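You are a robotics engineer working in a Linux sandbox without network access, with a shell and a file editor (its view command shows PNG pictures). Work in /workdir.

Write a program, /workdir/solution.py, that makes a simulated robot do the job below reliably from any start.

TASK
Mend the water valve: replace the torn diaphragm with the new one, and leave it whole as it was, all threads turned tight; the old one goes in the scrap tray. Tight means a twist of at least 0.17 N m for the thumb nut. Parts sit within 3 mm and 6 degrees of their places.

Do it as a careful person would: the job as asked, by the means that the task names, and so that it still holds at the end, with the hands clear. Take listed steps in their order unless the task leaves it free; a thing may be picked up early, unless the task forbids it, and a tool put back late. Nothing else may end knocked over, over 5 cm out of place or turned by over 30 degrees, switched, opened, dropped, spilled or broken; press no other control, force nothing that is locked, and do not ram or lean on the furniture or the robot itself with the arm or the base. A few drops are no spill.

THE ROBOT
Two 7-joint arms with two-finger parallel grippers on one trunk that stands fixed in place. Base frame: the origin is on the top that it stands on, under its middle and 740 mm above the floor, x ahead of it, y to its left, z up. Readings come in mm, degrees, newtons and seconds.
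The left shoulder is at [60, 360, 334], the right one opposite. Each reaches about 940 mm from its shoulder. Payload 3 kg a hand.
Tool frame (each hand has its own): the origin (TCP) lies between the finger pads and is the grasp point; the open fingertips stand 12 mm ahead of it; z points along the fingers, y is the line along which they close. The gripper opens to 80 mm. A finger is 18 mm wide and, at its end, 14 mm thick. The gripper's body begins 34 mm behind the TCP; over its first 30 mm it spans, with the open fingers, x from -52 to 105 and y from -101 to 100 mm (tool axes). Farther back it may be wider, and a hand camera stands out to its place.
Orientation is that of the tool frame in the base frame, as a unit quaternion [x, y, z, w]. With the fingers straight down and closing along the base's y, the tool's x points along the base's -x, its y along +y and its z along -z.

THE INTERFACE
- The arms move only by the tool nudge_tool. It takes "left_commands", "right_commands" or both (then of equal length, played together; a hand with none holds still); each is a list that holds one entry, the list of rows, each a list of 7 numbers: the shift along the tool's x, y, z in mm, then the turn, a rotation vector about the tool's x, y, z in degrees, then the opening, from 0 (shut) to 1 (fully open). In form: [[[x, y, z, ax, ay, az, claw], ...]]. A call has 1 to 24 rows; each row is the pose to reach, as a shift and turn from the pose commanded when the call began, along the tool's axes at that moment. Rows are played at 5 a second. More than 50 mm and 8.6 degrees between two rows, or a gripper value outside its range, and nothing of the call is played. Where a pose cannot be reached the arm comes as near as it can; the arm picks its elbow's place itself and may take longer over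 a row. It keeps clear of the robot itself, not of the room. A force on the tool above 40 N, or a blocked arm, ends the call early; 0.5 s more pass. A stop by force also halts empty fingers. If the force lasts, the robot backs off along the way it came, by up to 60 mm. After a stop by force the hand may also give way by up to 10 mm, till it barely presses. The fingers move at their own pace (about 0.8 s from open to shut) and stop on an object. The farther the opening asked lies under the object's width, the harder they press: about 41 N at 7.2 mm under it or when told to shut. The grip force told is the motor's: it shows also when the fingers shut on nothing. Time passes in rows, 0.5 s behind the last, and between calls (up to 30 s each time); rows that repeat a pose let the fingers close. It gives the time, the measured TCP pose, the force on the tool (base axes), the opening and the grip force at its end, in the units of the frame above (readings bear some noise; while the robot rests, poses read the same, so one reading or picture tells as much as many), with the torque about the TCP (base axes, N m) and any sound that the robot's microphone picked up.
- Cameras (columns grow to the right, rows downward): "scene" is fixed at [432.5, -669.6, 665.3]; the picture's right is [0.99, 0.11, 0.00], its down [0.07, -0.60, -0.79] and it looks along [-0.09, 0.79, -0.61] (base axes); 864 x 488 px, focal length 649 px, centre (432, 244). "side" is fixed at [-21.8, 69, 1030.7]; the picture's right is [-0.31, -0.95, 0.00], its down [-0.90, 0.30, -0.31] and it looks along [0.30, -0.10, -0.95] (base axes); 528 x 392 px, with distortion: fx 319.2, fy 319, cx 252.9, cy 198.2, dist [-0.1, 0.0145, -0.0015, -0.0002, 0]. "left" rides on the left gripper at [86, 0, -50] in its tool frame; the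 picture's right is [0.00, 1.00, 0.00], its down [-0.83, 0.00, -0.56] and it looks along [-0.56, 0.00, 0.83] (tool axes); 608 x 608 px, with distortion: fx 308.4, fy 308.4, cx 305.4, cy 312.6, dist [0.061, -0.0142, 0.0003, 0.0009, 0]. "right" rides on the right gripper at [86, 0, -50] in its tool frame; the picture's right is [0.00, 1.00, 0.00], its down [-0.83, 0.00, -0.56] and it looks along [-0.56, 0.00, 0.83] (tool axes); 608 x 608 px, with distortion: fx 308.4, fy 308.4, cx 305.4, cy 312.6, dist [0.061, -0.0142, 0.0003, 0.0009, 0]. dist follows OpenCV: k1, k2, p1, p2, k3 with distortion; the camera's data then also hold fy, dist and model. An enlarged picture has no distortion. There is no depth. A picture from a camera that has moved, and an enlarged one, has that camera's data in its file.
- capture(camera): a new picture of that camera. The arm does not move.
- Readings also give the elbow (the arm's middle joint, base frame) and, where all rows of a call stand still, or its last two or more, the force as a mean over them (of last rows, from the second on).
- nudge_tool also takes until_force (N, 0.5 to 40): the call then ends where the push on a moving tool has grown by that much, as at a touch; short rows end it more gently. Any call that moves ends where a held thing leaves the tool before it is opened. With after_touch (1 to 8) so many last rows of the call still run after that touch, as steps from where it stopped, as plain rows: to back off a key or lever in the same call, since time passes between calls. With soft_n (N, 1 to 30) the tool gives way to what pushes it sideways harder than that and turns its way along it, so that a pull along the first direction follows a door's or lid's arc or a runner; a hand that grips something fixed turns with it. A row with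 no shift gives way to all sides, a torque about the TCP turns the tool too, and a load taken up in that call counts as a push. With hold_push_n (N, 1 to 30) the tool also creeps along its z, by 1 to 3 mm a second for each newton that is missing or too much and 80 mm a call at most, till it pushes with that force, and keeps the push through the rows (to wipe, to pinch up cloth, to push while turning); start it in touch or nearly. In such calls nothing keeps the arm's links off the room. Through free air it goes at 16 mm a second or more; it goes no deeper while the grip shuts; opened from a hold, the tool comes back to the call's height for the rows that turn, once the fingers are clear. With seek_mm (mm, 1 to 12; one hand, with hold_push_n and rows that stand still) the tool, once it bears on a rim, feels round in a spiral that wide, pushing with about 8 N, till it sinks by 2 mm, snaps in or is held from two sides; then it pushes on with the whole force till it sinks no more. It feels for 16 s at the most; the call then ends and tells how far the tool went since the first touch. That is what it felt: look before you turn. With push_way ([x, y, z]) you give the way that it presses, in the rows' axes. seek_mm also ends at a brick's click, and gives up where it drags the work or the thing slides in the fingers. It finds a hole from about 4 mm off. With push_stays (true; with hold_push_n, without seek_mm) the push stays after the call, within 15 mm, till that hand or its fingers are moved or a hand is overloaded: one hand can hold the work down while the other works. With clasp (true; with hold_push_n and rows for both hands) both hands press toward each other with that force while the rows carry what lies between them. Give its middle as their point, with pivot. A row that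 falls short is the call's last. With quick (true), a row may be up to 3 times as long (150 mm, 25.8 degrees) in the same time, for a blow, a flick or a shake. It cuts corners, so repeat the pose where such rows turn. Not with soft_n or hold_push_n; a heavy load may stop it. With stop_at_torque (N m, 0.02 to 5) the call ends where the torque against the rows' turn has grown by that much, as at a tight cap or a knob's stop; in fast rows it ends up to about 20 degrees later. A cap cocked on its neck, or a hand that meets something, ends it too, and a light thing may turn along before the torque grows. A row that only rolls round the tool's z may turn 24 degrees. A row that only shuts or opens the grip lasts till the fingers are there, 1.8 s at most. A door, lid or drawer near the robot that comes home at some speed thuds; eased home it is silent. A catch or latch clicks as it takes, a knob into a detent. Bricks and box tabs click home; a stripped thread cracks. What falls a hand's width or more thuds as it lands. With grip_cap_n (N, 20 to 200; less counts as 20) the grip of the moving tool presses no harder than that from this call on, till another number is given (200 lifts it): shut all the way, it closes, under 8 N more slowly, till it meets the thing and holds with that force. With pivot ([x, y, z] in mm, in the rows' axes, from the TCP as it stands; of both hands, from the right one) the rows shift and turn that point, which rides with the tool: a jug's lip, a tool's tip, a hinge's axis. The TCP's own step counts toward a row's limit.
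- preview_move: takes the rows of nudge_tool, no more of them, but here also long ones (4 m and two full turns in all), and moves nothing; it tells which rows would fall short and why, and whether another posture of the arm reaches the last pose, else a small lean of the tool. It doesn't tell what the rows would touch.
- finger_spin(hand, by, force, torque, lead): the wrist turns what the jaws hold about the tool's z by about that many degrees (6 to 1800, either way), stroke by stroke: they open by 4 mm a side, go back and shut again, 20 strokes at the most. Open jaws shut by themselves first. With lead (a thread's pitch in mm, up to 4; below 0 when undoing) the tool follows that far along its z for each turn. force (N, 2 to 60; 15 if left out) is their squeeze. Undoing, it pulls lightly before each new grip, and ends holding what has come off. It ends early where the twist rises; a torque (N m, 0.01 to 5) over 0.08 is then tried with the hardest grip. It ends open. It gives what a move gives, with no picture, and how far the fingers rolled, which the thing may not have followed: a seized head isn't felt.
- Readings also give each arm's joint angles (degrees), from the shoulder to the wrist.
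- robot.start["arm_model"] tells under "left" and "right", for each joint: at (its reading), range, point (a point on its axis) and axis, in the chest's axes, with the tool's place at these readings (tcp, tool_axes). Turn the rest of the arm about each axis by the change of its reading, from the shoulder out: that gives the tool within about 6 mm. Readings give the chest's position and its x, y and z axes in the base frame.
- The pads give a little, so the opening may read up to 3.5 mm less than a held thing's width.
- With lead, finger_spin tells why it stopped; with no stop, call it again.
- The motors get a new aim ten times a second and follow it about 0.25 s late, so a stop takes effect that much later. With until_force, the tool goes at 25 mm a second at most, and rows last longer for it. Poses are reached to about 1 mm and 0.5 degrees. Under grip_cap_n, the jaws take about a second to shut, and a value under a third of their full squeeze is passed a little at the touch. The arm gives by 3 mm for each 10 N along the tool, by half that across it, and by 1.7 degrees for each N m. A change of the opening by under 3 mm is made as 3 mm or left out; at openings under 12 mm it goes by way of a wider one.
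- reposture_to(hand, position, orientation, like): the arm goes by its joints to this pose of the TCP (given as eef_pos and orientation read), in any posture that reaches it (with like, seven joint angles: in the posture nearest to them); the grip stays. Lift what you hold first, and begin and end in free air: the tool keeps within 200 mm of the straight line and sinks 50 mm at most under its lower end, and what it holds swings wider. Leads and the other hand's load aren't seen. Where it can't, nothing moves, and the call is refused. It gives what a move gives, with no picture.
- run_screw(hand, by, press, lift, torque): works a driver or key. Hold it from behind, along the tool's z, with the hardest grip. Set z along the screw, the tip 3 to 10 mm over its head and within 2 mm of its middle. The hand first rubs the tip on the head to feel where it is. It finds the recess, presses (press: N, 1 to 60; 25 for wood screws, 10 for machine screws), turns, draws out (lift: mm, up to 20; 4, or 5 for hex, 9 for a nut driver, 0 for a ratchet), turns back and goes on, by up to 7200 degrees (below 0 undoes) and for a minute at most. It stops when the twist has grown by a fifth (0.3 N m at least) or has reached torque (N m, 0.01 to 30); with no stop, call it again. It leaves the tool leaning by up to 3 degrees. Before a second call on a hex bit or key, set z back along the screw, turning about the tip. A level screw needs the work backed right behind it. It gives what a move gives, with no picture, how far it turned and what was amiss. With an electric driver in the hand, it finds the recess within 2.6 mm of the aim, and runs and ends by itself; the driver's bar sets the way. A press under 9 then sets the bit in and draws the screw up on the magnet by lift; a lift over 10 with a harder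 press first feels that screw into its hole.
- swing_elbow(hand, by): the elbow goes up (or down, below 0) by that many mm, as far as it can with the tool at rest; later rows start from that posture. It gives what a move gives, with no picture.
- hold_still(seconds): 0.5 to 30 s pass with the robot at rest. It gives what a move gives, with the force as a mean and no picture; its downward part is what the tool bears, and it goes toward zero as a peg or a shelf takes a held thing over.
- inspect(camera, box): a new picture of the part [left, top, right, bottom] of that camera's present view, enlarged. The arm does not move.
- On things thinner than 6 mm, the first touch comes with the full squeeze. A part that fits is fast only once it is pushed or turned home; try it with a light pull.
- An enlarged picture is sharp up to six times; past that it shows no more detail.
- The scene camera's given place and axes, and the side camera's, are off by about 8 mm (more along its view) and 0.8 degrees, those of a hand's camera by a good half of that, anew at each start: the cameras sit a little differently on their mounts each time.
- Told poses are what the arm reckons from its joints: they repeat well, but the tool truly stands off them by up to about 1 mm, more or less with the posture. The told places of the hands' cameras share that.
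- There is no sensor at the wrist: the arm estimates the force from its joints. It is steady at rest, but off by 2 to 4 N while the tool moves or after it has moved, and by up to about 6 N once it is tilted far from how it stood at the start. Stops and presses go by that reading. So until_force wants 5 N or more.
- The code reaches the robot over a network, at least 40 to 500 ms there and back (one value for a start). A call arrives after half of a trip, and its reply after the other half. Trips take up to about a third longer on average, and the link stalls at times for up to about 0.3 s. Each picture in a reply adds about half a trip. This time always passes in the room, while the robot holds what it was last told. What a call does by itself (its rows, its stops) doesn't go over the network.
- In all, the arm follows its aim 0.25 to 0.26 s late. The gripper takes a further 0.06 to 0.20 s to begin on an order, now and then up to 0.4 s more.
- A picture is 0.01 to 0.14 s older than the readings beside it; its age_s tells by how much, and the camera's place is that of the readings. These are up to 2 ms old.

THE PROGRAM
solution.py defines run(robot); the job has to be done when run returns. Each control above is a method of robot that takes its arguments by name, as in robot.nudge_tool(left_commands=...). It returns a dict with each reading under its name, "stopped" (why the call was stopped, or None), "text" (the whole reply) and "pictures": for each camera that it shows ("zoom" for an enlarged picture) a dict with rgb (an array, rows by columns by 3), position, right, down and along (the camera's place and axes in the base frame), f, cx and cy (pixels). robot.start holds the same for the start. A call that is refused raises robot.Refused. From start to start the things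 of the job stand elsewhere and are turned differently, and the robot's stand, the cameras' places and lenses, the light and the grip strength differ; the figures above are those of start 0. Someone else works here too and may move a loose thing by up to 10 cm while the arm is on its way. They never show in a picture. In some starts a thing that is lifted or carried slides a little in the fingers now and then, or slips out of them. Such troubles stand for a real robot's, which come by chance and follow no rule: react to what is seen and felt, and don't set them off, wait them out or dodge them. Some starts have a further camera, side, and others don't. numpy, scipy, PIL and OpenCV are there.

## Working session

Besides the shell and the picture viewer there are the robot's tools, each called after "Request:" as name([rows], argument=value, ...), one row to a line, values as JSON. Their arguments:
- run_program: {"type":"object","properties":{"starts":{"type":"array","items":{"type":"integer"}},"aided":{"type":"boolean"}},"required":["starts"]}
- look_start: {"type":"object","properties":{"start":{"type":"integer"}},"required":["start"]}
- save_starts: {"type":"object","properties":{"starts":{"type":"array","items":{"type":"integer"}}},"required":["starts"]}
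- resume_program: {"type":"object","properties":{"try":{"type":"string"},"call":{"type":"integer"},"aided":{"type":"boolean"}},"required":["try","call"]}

Start 0 reads:
time_s: 0.0
left_eef_pos: [546.2, 360.3, 293.9]
left_orientation: [0.0, 1.0, 0.0, 0.0]
left_contact_force: [-0.1, -0.2, 0.0]
left_ft_torque: [0.03, -0.01, 0.0]
left_width: 80.1
left_grip_force: 0.0
left_joint angles: [-0.4, -7.9, 0.3, 133.7, 0.1, 54.2, -0.1]
left_elbow: [98.0, 360.1, 657.9]
right_eef_pos: [666.1, -159.3, 287.0]
right_orientation: [0.0, 1.0, 0.0, 0.0]
right_contact_force: [-0.1, 0.0, 0.0]
right_ft_torque: [-0.01, -0.01, 0.01]
right_width: 80.1
right_grip_force: 0.0
right_joint angles: [13.9, 17.9, 4.9, 101.4, -1.7, 60.8, 19.4]
right_elbow: [228.1, -310.9, 610.1]
chest position: [-0.1, -0.2, 334.0]
chest axes: [[1.0, 0.0, 0.0], [0.0, 1.0, 0.0], [0.0, 0.0, 1.0]]
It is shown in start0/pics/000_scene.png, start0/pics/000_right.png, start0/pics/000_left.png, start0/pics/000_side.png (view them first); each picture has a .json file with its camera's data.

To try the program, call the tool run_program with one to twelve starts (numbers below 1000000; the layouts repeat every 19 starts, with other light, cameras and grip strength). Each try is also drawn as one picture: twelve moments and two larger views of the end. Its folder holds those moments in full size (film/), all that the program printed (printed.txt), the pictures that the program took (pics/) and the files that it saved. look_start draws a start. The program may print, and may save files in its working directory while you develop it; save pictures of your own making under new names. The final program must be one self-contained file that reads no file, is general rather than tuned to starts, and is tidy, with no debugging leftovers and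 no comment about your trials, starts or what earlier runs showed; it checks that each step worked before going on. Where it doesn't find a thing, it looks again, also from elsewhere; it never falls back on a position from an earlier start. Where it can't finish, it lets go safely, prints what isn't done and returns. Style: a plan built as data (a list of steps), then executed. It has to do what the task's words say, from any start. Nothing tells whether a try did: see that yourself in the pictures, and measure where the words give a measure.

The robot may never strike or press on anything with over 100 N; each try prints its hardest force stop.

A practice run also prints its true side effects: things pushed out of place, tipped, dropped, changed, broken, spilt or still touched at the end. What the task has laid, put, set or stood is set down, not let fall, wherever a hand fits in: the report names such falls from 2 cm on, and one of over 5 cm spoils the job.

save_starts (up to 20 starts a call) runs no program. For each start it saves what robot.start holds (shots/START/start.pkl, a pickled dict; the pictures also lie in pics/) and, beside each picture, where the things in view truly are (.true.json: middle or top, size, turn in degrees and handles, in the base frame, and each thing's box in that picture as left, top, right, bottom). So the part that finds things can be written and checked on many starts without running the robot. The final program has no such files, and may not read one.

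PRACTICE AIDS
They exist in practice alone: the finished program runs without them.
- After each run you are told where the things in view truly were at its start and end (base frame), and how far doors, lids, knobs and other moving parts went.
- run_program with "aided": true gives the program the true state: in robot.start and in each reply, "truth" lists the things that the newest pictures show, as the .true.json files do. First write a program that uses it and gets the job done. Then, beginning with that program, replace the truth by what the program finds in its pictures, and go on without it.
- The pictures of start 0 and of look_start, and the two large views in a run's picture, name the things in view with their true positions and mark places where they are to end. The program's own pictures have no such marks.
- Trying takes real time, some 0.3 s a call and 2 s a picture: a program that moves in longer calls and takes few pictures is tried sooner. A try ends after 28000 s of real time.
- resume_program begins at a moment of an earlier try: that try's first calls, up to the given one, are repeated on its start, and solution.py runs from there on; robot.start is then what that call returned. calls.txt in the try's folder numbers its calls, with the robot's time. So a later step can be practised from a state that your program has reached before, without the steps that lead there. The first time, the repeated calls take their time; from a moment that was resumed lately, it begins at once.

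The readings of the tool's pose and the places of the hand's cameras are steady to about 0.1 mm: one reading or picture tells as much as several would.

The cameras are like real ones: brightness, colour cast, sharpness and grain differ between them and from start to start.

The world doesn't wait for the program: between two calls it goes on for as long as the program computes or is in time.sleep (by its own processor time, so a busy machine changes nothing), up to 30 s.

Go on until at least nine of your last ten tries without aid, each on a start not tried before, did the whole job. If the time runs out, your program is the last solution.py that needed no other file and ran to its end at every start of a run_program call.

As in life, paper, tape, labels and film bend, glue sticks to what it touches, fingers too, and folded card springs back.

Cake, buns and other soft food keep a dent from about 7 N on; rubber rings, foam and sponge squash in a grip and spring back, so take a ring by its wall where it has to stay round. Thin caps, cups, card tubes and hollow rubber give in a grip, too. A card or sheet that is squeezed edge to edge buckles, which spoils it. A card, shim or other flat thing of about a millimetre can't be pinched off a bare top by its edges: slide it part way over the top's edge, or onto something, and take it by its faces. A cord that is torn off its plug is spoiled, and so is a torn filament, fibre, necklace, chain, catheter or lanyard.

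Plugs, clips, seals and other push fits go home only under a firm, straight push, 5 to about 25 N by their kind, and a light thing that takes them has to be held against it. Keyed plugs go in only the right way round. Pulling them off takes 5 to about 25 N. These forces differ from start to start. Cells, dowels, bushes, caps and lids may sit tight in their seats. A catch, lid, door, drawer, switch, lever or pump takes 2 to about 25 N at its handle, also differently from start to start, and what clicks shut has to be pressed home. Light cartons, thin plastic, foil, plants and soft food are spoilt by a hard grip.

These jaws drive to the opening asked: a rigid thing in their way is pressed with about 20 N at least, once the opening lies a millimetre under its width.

```bash
cd /workdir; ls -laR . | head -50; cat start0/pics/*.json; nproc; python3 -V
```

```text
.:
total 16
drwxr-xr-x  4 agent agent 4096 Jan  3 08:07 .
drwxr-xr-x 22 root  root  4096 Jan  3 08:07 ..
drwxr-xr-x  2 agent agent 4096 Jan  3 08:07 pics
drwxr-xr-x  3 agent agent 4096 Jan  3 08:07 start0

./pics:
total 8
drwxr-xr-x 2 agent agent 4096 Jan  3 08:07 .
drwxr-xr-x 4 agent agent 4096 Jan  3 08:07 ..

./start0:
total 12
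drwxr-xr-x 3 agent agent 4096 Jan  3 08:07 .
drwxr-xr-x 4 agent agent 4096 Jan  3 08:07 ..
drwxr-xr-x 2 agent agent 4096 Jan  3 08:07 pics

./start0/pics:
total 1800
drwxr-xr-x 2 agent agent   4096 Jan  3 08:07 .
drwxr-xr-x 3 agent agent   4096 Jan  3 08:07 ..
-rw-r--r-- 1 agent agent    271 Jan  1  1970 000_left.json
-rw-r--r-- 1 agent agent 371174 Jan  1  1970 000_left.png
-rw-r--r-- 1 agent agent    269 Jan  1  1970 000_right.json
-rw-r--r-- 1 agent agent 490434 Jan  1  1970 000_right.png
-rw-r--r-- 1 agent agent    195 Jan  1  1970 000_scene.json
-rw-r--r-- 1 agent agent 674439 Jan  1  1970 000_scene.png
-rw-r--r-- 1 agent agent    273 Jan  1  1970 000_side.json
-rw-r--r-- 1 agent agent 278133 Jan  1  1970 000_side.png
{"position": [461.1, 360.2, 344.0], "right": [0.0012, 1.0, -0.0012], "down": [0.8267, -0.0004, 0.5627], "along": [0.5627, -0.0017, -0.8267], "f": 308.4, "cx": 305.4, "cy": 312.6, "fy": 308.4, "dist": [0.061, -0.0142, 0.0003, 0.0009, 0], "model": "radial", "age_s": 0.034}{"position": [579.9, -159.9, 337.0], "right": [0.0004, 1.0, -0.0016], "down": [0.827, 0.0005, 0.5622], "along": [0.5622, -0.0015, -0.827], "f": 308.4, "cx": 305.4, "cy": 312.6, "fy": 308.4, "dist": [0.061, -0.0142, 0.0003, 0.0009, 0], "model": "radial", "age_s": 0.049}{"position": [432.5, -669.6, 665.3], "right": [0.9939, 0.1105, 0.0], "down": [0.0673, -0.6049, -0.7935], "along": [-0.0877, 0.7886, -0.6086], "f": 649.3, "cx": 432.0, "cy": 244.0, "age_s": 0.112}{"position": [-21.8, 69.0, 1030.7], "right": [-0.3145, -0.9492, 0.0], "down": [-0.9014, 0.2987, -0.3134], "along": [0.2975, -0.0986, -0.9496], "f": 319.2, "cx": 252.9, "cy": 198.2, "fy": 319.0, "dist": [-0.1, 0.0145, -0.0015, -0.0002, 0], "model": "radial", "age_s": 0.102}2
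Python 3.13.15
```

View /workdir/start0/pics/000_scene.png

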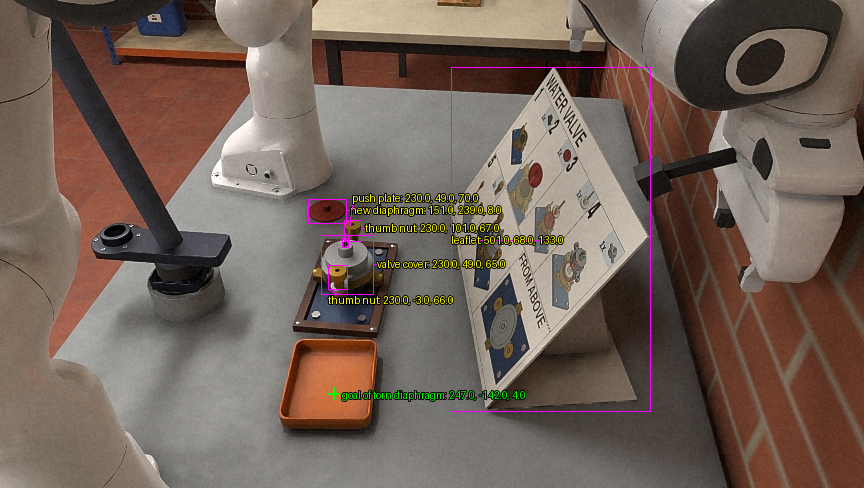

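View /workdir/start0/pics/000_right.png

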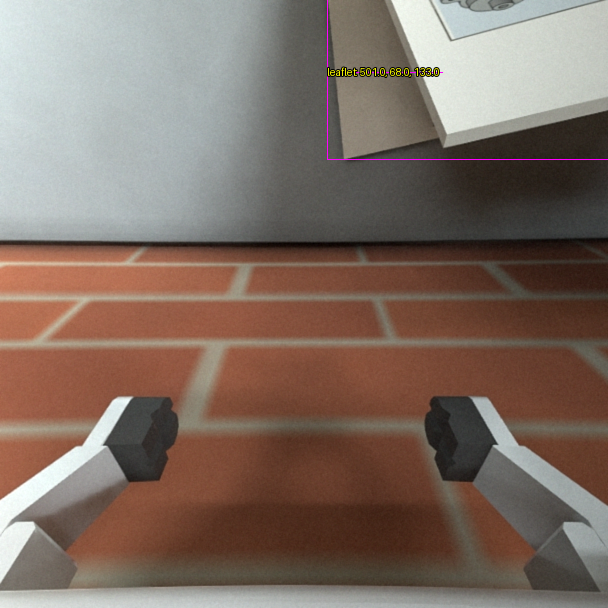

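View /workdir/start0/pics/000_left.png

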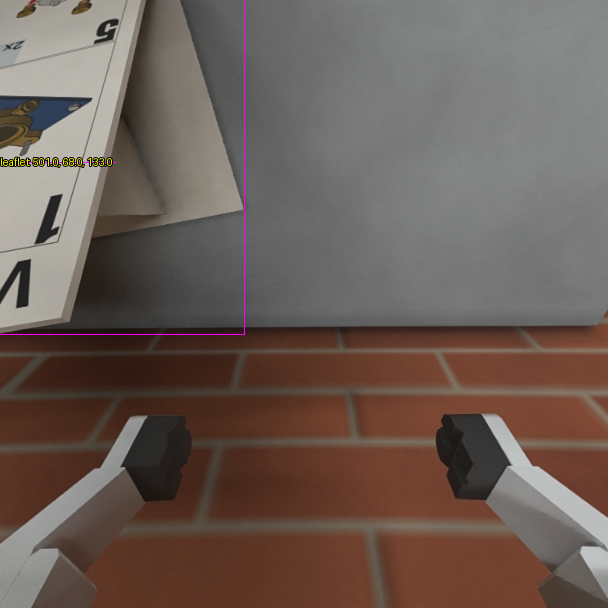

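View /workdir/start0/pics/000_side.png

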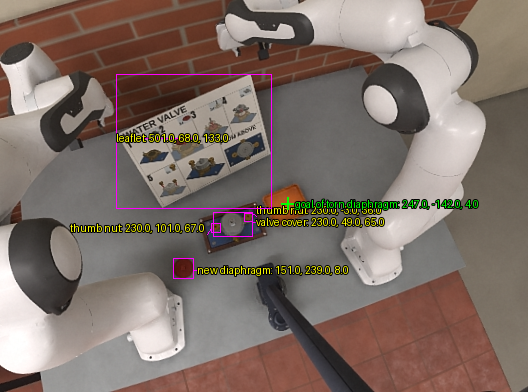

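Request:
save_starts(starts=[0,1,2,3,4,5,6,7,8,9,10,11,12,13,14,15,16,17,18,19])

```text
shots/0: start.pkl, pics/000_scene.true.json, pics/000_right.true.json, pics/000_left.true.json, pics/000_side.true.json
shots/1: start.pkl, pics/000_scene.true.json, pics/000_right.true.json, pics/000_left.true.json, pics/000_side.true.json
shots/2: start.pkl, pics/000_scene.true.json, pics/000_right.true.json, pics/000_left.true.json, pics/000_side.true.json
shots/3: start.pkl, pics/000_scene.true.json, pics/000_right.true.json, pics/000_left.true.json, pics/000_side.true.json
shots/4: start.pkl, pics/000_scene.true.json, pics/000_right.true.json, pics/000_left.true.json, pics/000_side.true.json
shots/5: start.pkl, pics/000_scene.true.json, pics/000_right.true.json, pics/000_left.true.json, pics/000_side.true.json
shots/6: start.pkl, pics/000_scene.true.json, pics/000_right.true.json, pics/000_left.true.json, pics/000_side.true.json
shots/7: start.pkl, pics/000_scene.true.json, pics/000_right.true.json, pics/000_left.true.json, pics/000_side.true.json
shots/8: start.pkl, pics/000_scene.true.json, pics/000_right.true.json, pics/000_left.true.json, pics/000_side.true.json
shots/9: start.pkl, pics/000_scene.true.json, pics/000_right.true.json, pics/000_left.true.json, pics/000_side.true.json
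shots/10: start.pkl, pics/000_scene.true.json, pics/000_right.true.json, pics/000_left.true.json, pics/000_side.true.json
shots/11: start.pkl, pics/000_scene.true.json, pics/000_right.true.json, pics/000_left.true.json, pics/000_side.true.json
shots/12: start.pkl, pics/000_scene.true.json, pics/000_right.true.json, pics/000_left.true.json, pics/000_side.true.json
shots/13: start.pkl, pics/000_scene.true.json, pics/000_right.true.json, pics/000_left.true.json, pics/000_side.true.json
shots/14: start.pkl, pics/000_scene.true.json, pics/000_right.true.json, pics/000_left.true.json, pics/000_side.true.json
shots/15: start.pkl, pics/000_scene.true.json, pics/000_right.true.json, pics/000_left.true.json, pics/000_side.true.json
shots/16: start.pkl, pics/000_scene.true.json, pics/000_right.true.json, pics/000_left.true.json, pics/000_side.true.json
shots/17: start.pkl, pics/000_scene.true.json, pics/000_right.true.json, pics/000_left.true.json, pics/000_side.true.json
shots/18: start.pkl, pics/000_scene.true.json, pics/000_right.true.json, pics/000_left.true.json, pics/000_side.true.json
shots/19: start.pkl, pics/000_scene.true.json, pics/000_right.true.json, pics/000_left.true.json, pics/000_side.true.json
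```

```bash
cd /workdir; ls shots/0/pics; cat shots/0/pics/000_scene.true.json; echo; cat shots/0/pics/000_side.true.json; python3 -c "
import pickle,numpy as np
d=pickle.load(open('shots/0/start.pkl','rb'))
for k,v in d.items():
    if k=='pictures':
        for c,p in v.items(): print(c,{a:(b if a!='rgb' else b.shape) for a,b in p.items()})
    else: print(k,repr(v))
"
```

```text
000_left.json
000_left.png
000_left.true.json
000_right.json
000_right.png
000_right.true.json
000_scene.json
000_scene.png
000_scene.true.json
000_side.json
000_side.png
000_side.true.json
{"time_s": 0.0, "things": [{"name": "new diaphragm", "centre": [151.0, 239.0, 8.0], "size": [65.0, 65.0, 16.0], "yaw": 88.0, "tilt": 0, "foot_top_z": [0.0, 17.0], "box": [308, 199, 346, 223]}, {"name": "push plate", "centre": [230.0, 49.0, 70.0], "size": [48.0, 48.0, 47.0], "yaw": -90.0, "tilt": 1, "foot_top_z": [46.0, 93.0], "box": [342, 238, 348, 247]}, {"name": "valve cover", "centre": [230.0, 49.0, 65.0], "size": [128.0, 76.0, 37.0], "yaw": -90.0, "tilt": 1, "foot_top_z": [45.0, 85.0], "box": [321, 235, 373, 294]}, {"name": "thumb nut", "centre": [230.0, 101.0, 67.0], "size": [24.0, 24.0, 28.0], "yaw": -90.0, "tilt": 1, "foot_top_z": [53.0, 82.0], "box": [344, 220, 361, 241]}, {"name": "thumb nut", "centre": [230.0, -3.0, 66.0], "size": [24.0, 24.0, 28.0], "yaw": -90.0, "tilt": 1, "foot_top_z": [51.0, 80.0], "box": [328, 265, 347, 289]}, {"name": "cal scrap", "top": [247.0, -142.0, 4.0], "size": [124.0, 104.0], "yaw": -85.0}, {"name": "leaflet", "centre": [501.0, 68.0, 133.0], "size": [420.0, 193.0, 265.0], "yaw": -79.0, "tilt": 0, "foot_top_z": [0.0, 265.0], "box": [451, 67, 650, 411]}]}
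{"time_s": 0.0, "things": [{"name": "new diaphragm", "centre": [151.0, 239.0, 8.0], "size": [65.0, 65.0, 16.0], "yaw": 88.0, "tilt": 0, "foot_top_z": [0.0, 17.0], "box": [173, 258, 193, 278]}, {"name": "push plate", "centre": [230.0, 49.0, 70.0], "size": [48.0, 48.0, 47.0], "yaw": -90.0, "tilt": 1, "foot_top_z": [46.0, 93.0]}, {"name": "valve cover", "centre": [230.0, 49.0, 65.0], "size": [128.0, 76.0, 37.0], "yaw": -90.0, "tilt": 1, "foot_top_z": [45.0, 85.0], "box": [213, 212, 252, 236]}, {"name": "thumb nut", "centre": [230.0, 101.0, 67.0], "size": [24.0, 24.0, 28.0], "yaw": -90.0, "tilt": 1, "foot_top_z": [53.0, 82.0], "box": [211, 223, 220, 232]}, {"name": "thumb nut", "centre": [230.0, -3.0, 66.0], "size": [24.0, 24.0, 28.0], "yaw": -90.0, "tilt": 1, "foot_top_z": [51.0, 80.0], "box": [244, 213, 252, 221]}, {"name": "cal scrap", "top": [247.0, -142.0, 4.0], "size": [124.0, 104.0], "yaw": -85.0}, {"name": "leaflet", "centre": [501.0, 68.0, 133.0], "size": [420.0, 193.0, 265.0], "yaw": -79.0, "tilt": 0, "foot_top_z": [0.0, 265.0], "box": [116, 74, 271, 208]}]}stopped None
text 'time_s: 0.0\nleft_eef_pos: [546.2, 360.3, 293.9]\nleft_orientation: [0.0, 1.0, 0.0, 0.0]\nleft_contact_force: [-0.1, -0.2, 0.0]\nleft_ft_torque: [0.03, -0.01, 0.0]\nleft_width: 80.1\nleft_grip_force: 0.0\nleft_joint angles: [-0.4, -7.9, 0.3, 133.7, 0.1, 54.2, -0.1]\nleft_elbow: [98.0, 360.1, 657.9]\nright_eef_pos: [666.1, -159.3, 287.0]\nright_orientation: [0.0, 1.0, 0.0, 0.0]\nright_contact_force: [-0.1, 0.0, 0.0]\nright_ft_torque: [-0.01, -0.01, 0.01]\nright_width: 80.1\nright_grip_force: 0.0\nright_joint angles: [13.9, 17.9, 4.9, 101.4, -1.7, 60.8, 19.4]\nright_elbow: [228.1, -310.9, 610.1]\nchest position: [-0.1, -0.2, 334.0]\nchest axes: [[1.0, 0.0, 0.0], [0.0, 1.0, 0.0], [0.0, 0.0, 1.0]]'
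time_s 0.0
left_eef_pos [546.2, 360.3, 293.9]
left_orientation [0.0, 1.0, 0.0, 0.0]
left_contact_force [-0.1, -0.2, 0.0]
left_ft_torque [0.03, -0.01, 0.0]
left_width 80.1
left_grip_force 0.0
left_joint angles [-0.4, -7.9, 0.3, 133.7, 0.1, 54.2, -0.1]
left_elbow [98.0, 360.1, 657.9]
right_eef_pos [666.1, -159.3, 287.0]
right_orientation [0.0, 1.0, 0.0, 0.0]
right_contact_force [-0.1, 0.0, 0.0]
right_ft_torque [-0.01, -0.01, 0.01]
right_width 80.1
right_grip_force 0.0
right_joint angles [13.9, 17.9, 4.9, 101.4, -1.7, 60.8, 19.4]
right_elbow [228.1, -310.9, 610.1]
chest position [-0.1, -0.2, 334.0]
chest axes [[1.0, 0.0, 0.0], [0.0, 1.0, 0.0], [0.0, 0.0, 1.0]]
scene {'position': array([ 432.5, -669.6,  665.3]), 'right': array([0.9939, 0.1105, 0.    ]), 'down': array([ 0.0673, -0.6049, -0.7935]), 'along': array([-0.0877,  0.7886, -0.6086]), 'f': 649.3, 'cx': 432.0, 'cy': 244.0, 'age_s': 0.112, 'rgb': (488, 864, 3)}
right {'position': array([ 579.9, -159.9,  337. ]), 'right': array([ 4.0e-04,  1.0e+00, -1.6e-03]), 'down': array([8.270e-01, 5.000e-04, 5.622e-01]), 'along': array([ 0.5622, -0.0015, -0.827 ]), 'f': 308.4, 'cx': 305.4, 'cy': 312.6, 'fy': 308.4, 'dist': array([ 0.061 , -0.0142,  0.0003,  0.0009,  0.    ]), 'model': 'radial', 'age_s': 0.049, 'rgb': (608, 608, 3)}
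left {'position': array([461.1, 360.2, 344. ]), 'right': array([ 0.0012,  1.    , -0.0012]), 'down': array([ 8.267e-01, -4.000e-04,  5.627e-01]), 'along': array([ 0.5627, -0.0017, -0.8267]), 'f': 308.4, 'cx': 305.4, 'cy': 312.6, 'fy': 308.4, 'dist': array([ 0.061 , -0.0142,  0.0003,  0.0009,  0.    ]), 'model': 'radial', 'age_s': 0.034, 'rgb': (608, 608, 3)}
side {'position': array([ -21.8,   69. , 1030.7]), 'right': array([-0.3145, -0.9492,  0.    ]), 'down': array([-0.9014,  0.2987, -0.3134]), 'along': array([ 0.2975, -0.0986, -0.9496]), 'f': 319.2, 'cx': 252.9, 'cy': 198.2, 'fy': 319.0, 'dist': array([-0.1   ,  0.0145, -0.0015, -0.0002,  0.    ]), 'model': 'radial', 'age_s': 0.102, 'rgb': (392, 528, 3)}
arm_model {'left': {'at': [-0.37, -7.91, 0.32, 133.69, 0.06, 54.21, -0.12], 'range': [[-164.0, 164.0], [-99.0, 99.0], [-164.0, 164.0], [6.0, 174.0], [-164.0, 164.0], [-33.0, 179.0], [-209.0, 119.0]], 'point': [[60.0, 360.0, 0.0], [60.0, 360.0, 0.0], [16.5, 359.7, 313.0], [98.2, 359.8, 324.4], [458.0, 360.2, 166.8], [458.0, 360.2, 166.8], [546.0, 360.4, 59.9]], 'axis': [[0.0, 0.0, -1.0], [-0.0065, 1.0, 0.0], [0.1377, 0.0009, -0.9905], [-0.0009, 1.0, 0.0008], [-0.8113, -0.0012, 0.5846], [-0.0015, 1.0, -0.0001], [-0.0004, 0.0001, 1.0]], 'slides': [False, False, False, False, False, False, False], 'tcp': [546.1, 360.4, -40.1], 'tool_axes': [[-1.0, 0.0006, -0.0004], [0.0006, 1.0, -0.0001], [0.0004, -0.0001, -1.0]]}, 'right': {'at': [13.93, 17.87, 4.88, 101.41, -1.73, 60.81, 19.4], 'range': [[-164.0, 164.0], [-99.0, 99.0], [-164.0, 164.0], [6.0, 174.0], [-164.0, 164.0], [-33.0, 179.0], [-209.0, 119.0]], 'point': [[60.0, -360.0, 0.0], [60.0, -360.0, 0.0], [154.1, -336.7, 300.8], [228.4, -311.0, 275.6], [583.3, -188.6, 160.2], [583.3, -188.6, 160.2], [666.3, -159.4, 53.1]], 'axis':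 [[0.0, 0.0, 1.0], [-0.2407, 0.9706, 0.0], [0.2979, 0.0739, 0.9517], [-0.3184, 0.9476, 0.0261], [0.8233, 0.29, -0.488], [-0.3324, 0.9431, -0.0003], [-0.0002, -0.0004, -1.0]], 'slides': [False, False, False, False, False, False, False], 'tcp': [666.2, -159.4, -46.9], 'tool_axes': [[-1.0, -0.0002, 0.0002], [-0.0002, 1.0, -0.0004], [-0.0002, -0.0004, -1.0]]}}
```

```bash
cd /workdir; mkdir -p dev; cat > dev/ov.py <<'E'
import pickle,json,numpy as np
from PIL import Image
ims=[]
for s in range(20):
    d=pickle.load(open(f'shots/{s}/start.pkl','rb'))
    print('---',s,list(d['pictures']),d['left_eef_pos'],d['right_eef_pos'],d['chest position'])
    p=d['pictures']['scene']; print('  cam',p['position'],p['along'],p['f'],p['rgb'].shape,p.get('dist'))
    if 'side' in d['pictures']:
        p2=d['pictures']['side']; print('  side',p2['position'],p2['along'],p2['f'],p2['rgb'].shape)
    ims.append(Image.fromarray(p['rgb']).resize((640,362)))
for k in range(2):
    W=Image.new('RGB',(1920,362*4))
    for i,im in enumerate(ims[k*10:k*10+10]): W.paste(im,((i%3)*640,(i//3)*362))
    W.save(f'dev/ov{k}.png')
E
python3 dev/ov.py
```

```text
--- 0 ['scene', 'right', 'left', 'side'] [546.2, 360.3, 293.9] [666.1, -159.3, 287.0] [-0.1, -0.2, 334.0]
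  cam [ 432.5 -669.6  665.3] [-0.0877  0.7886 -0.6086] 649.3 (488, 864, 3) None
  side [ -21.8   69.  1030.7] [ 0.2975 -0.0986 -0.9496] 319.2 (392, 528, 3)
--- 1 ['scene', 'right', 'left', 'side'] [480.5, 469.3, 327.8] [557.4, -53.6, 338.5] [-0.1, -0.1, 334.2]
  cam [ 198.7 -592.   758.8] [ 0.1561  0.6442 -0.7487] 670.4 (488, 864, 3) None
  side [  178.8 -1326.   1009.4] [ 0.0345  0.834  -0.5506] 497.5 (392, 528, 3)
--- 2 ['scene', 'right', 'left', 'side'] [575.0, 290.5, 265.9] [568.3, -97.0, 324.9] [0.1, 0.0, 333.9]
  cam [ 564.6 -800.  1017.6] [-0.2352  0.6274 -0.7423] 670.4 (488, 864, 3) None
  side [-32.4  51.1 974.9] [ 0.3618 -0.0608 -0.9303] 377.2 (392, 528, 3)
--- 3 ['scene', 'right', 'left', 'side'] [463.5, 486.3, 308.6] [555.1, -73.6, 264.9] [0.1, 0.3, 333.9]
  cam [ 139.4 -650.2  664.6] [ 0.2755  0.7482 -0.6036] 531.9 (488, 864, 3) None
  side [371.5 883.6 665.2] [-0.126  -0.8267 -0.5484] 497.5 (392, 528, 3)
--- 4 ['scene', 'right', 'left', 'side'] [428.1, 401.0, 354.3] [517.8, -12.5, 336.4] [0.2, -0.0, 333.7]
  cam [-314.8 -415.2  613.9] [ 0.6058  0.5888 -0.5351] 570.0 (488, 864, 3) None
  side [-776.4 -853.5 1010.9] [ 0.5954  0.6123 -0.5201] 497.5 (392, 528, 3)
--- 5 ['scene', 'right', 'left', 'side'] [492.8, 315.0, 338.1] [540.0, -119.8, 278.2] [0.1, 0.1, 334.1]
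  cam [-105.  -434.6  862.2] [ 0.262   0.6777 -0.6871] 670.4 (488, 864, 3) None
  side [ 497.4 -423.2  883.8] [-0.3062  0.422  -0.8533] 413.7 (392, 528, 3)
--- 6 ['scene', 'right', 'left', 'side'] [583.9, 64.0, 268.3] [456.2, -491.5, 314.1] [-0.1, -0.0, 333.9]
  cam [-148.8  306.2 1148. ] [ 0.4385 -0.3864 -0.8114] 670.4 (488, 864, 3) None
  side [  44.1 -760.9  717.7] [ 0.3748  0.6689 -0.6419] 497.5 (392, 528, 3)
--- 7 ['scene', 'right', 'left', 'side'] [578.5, 151.8, 251.4] [484.0, -319.6, 293.2] [0.1, 0.1, 333.9]
  cam [221.  591.9 640.5] [ 0.1452 -0.7723 -0.6185] 599.0 (488, 864, 3) None
  side [ 363.3 -758.2  640.3] [-0.1081  0.7631 -0.6372] 434.4 (392, 528, 3)
--- 8 ['scene', 'right', 'left', 'side'] [493.5, 346.1, 254.0] [597.1, -65.8, 267.8] [0.0, -0.1, 333.9]
  cam [ 279.1 -652.5  641.9] [ 0.0599  0.7766 -0.6272] 560.4 (488, 864, 3) None
  side [-12.7 686.6 643.3] [ 0.5163 -0.6058 -0.6054] 497.5 (392, 528, 3)
--- 9 ['scene', 'right', 'left', 'side'] [535.2, 184.8, 280.4] [569.2, -305.3, 354.6] [0.1, 0.0, 334.0]
  cam [-605.4  435.5  981.4] [ 0.6704 -0.4003 -0.6248] 670.4 (488, 864, 3) None
  side [ 118.2 -746.1  758.3] [ 0.2001  0.7283 -0.6554] 427.0 (392, 528, 3)
--- 10 ['scene', 'right', 'left', 'side'] [574.1, 259.2, 251.0] [477.0, -285.5, 262.7] [0.1, -0.2, 333.8]
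  cam [233.1 730.5 689.1] [-0.0265 -0.8109 -0.5846] 620.2 (488, 864, 3) None
  side [ 470.1 -770.   688.7] [-0.2743  0.7339 -0.6214] 455.1 (392, 528, 3)
--- 11 ['scene', 'right', 'left', 'side'] [488.1, 274.0, 268.8] [605.0, -245.2, 303.6] [0.0, 0.1, 334.1]
  cam [229.5 693.5 721.6] [ 0.0437 -0.794  -0.6064] 670.4 (488, 864, 3) None
  side [  44.1  -61.9 1065.1] [ 0.1131  0.0024 -0.9936] 398.3 (392, 528, 3)
--- 12 ['scene', 'right', 'left', 'side'] [579.2, 186.4, 260.8] [551.8, -361.0, 347.5] [0.3, -0.1, 334.0]
  cam [ 460.6 -661.7  797.2] [-0.2046  0.6452 -0.7361] 563.7 (488, 864, 3) None
  side [ 64.  742.  517.7] [ 0.4332 -0.7945 -0.4256] 474.1 (392, 528, 3)
--- 13 ['scene', 'right', 'left', 'side'] [665.5, 7.5, 270.9] [475.4, -474.6, 273.6] [0.1, 0.2, 334.1]
  cam [-85.  276.2 853.6] [ 0.4241 -0.4554 -0.7828] 553.0 (488, 864, 3) None
  side [  210.  -1143.9   856.9] [ 0.0408  0.8117 -0.5826] 497.5 (392, 528, 3)
--- 14 ['scene', 'right', 'left', 'side'] [461.2, 245.4, 297.8] [661.7, -215.3, 289.7] [0.1, -0.1, 333.8]
  cam [ 371.4 -630.7  819.8] [ 0.1015  0.5724 -0.8137] 670.4 (488, 864, 3) None
  side [-101.2 1139.4  429.3] [ 0.349  -0.9056 -0.2412] 497.5 (392, 528, 3)
--- 15 ['scene', 'right', 'left', 'side'] [670.3, 196.7, 348.9] [482.2, -288.8, 316.1] [0.0, -0.1, 334.0]
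  cam [ -28.6 -646.5  739.1] [ 0.4716  0.5702 -0.6726] 670.4 (488, 864, 3) None
  side [480.1 610.2 739.2] [-0.103  -0.7444 -0.6597] 446.7 (392, 528, 3)
--- 16 ['scene', 'right', 'left', 'side'] [638.8, 268.3, 335.7] [580.0, -343.6, 286.8] [0.0, 0.0, 334.1]
  cam [ -88.2 -346.8  918.9] [ 0.3789  0.513  -0.7703] 601.2 (488, 864, 3) None
  side [424.2 607.4 805.1] [-0.1808 -0.5865 -0.7895] 497.5 (392, 528, 3)
--- 17 ['scene', 'right', 'left', 'side'] [556.6, 58.3, 317.9] [486.0, -404.6, 324.2] [-0.1, 0.0, 334.0]
  cam [614.  534.9 625.7] [-0.4552 -0.6523 -0.606 ] 647.1 (488, 864, 3) None
  side [-170.6  -85.2 1352.3] [ 0.2503  0.031  -0.9677] 497.5 (392, 528, 3)
--- 18 ['scene', 'right', 'left', 'side'] [488.6, 224.7, 290.4] [521.3, -239.2, 297.3] [0.1, 0.2, 334.1]
  cam [ 84.3 624.6 747.4] [ 0.2846 -0.6018 -0.7462] 606.0 (488, 864, 3) None
  side [ 172.6 -652.7  771.8] [ 0.2248  0.6142 -0.7565] 452.0 (392, 528, 3)
--- 19 ['scene', 'right', 'left', 'side'] [529.1, 413.9, 254.9] [550.4, -101.7, 346.8] [-0.1, 0.1, 334.1]
  cam [ 530.3 -342.3  880.3] [-0.3737  0.3997 -0.837 ] 641.9 (488, 864, 3) None
  side [ -49.2  -69.7 1001.7] [ 0.3062  0.206  -0.9294] 354.7 (392, 528, 3)
```

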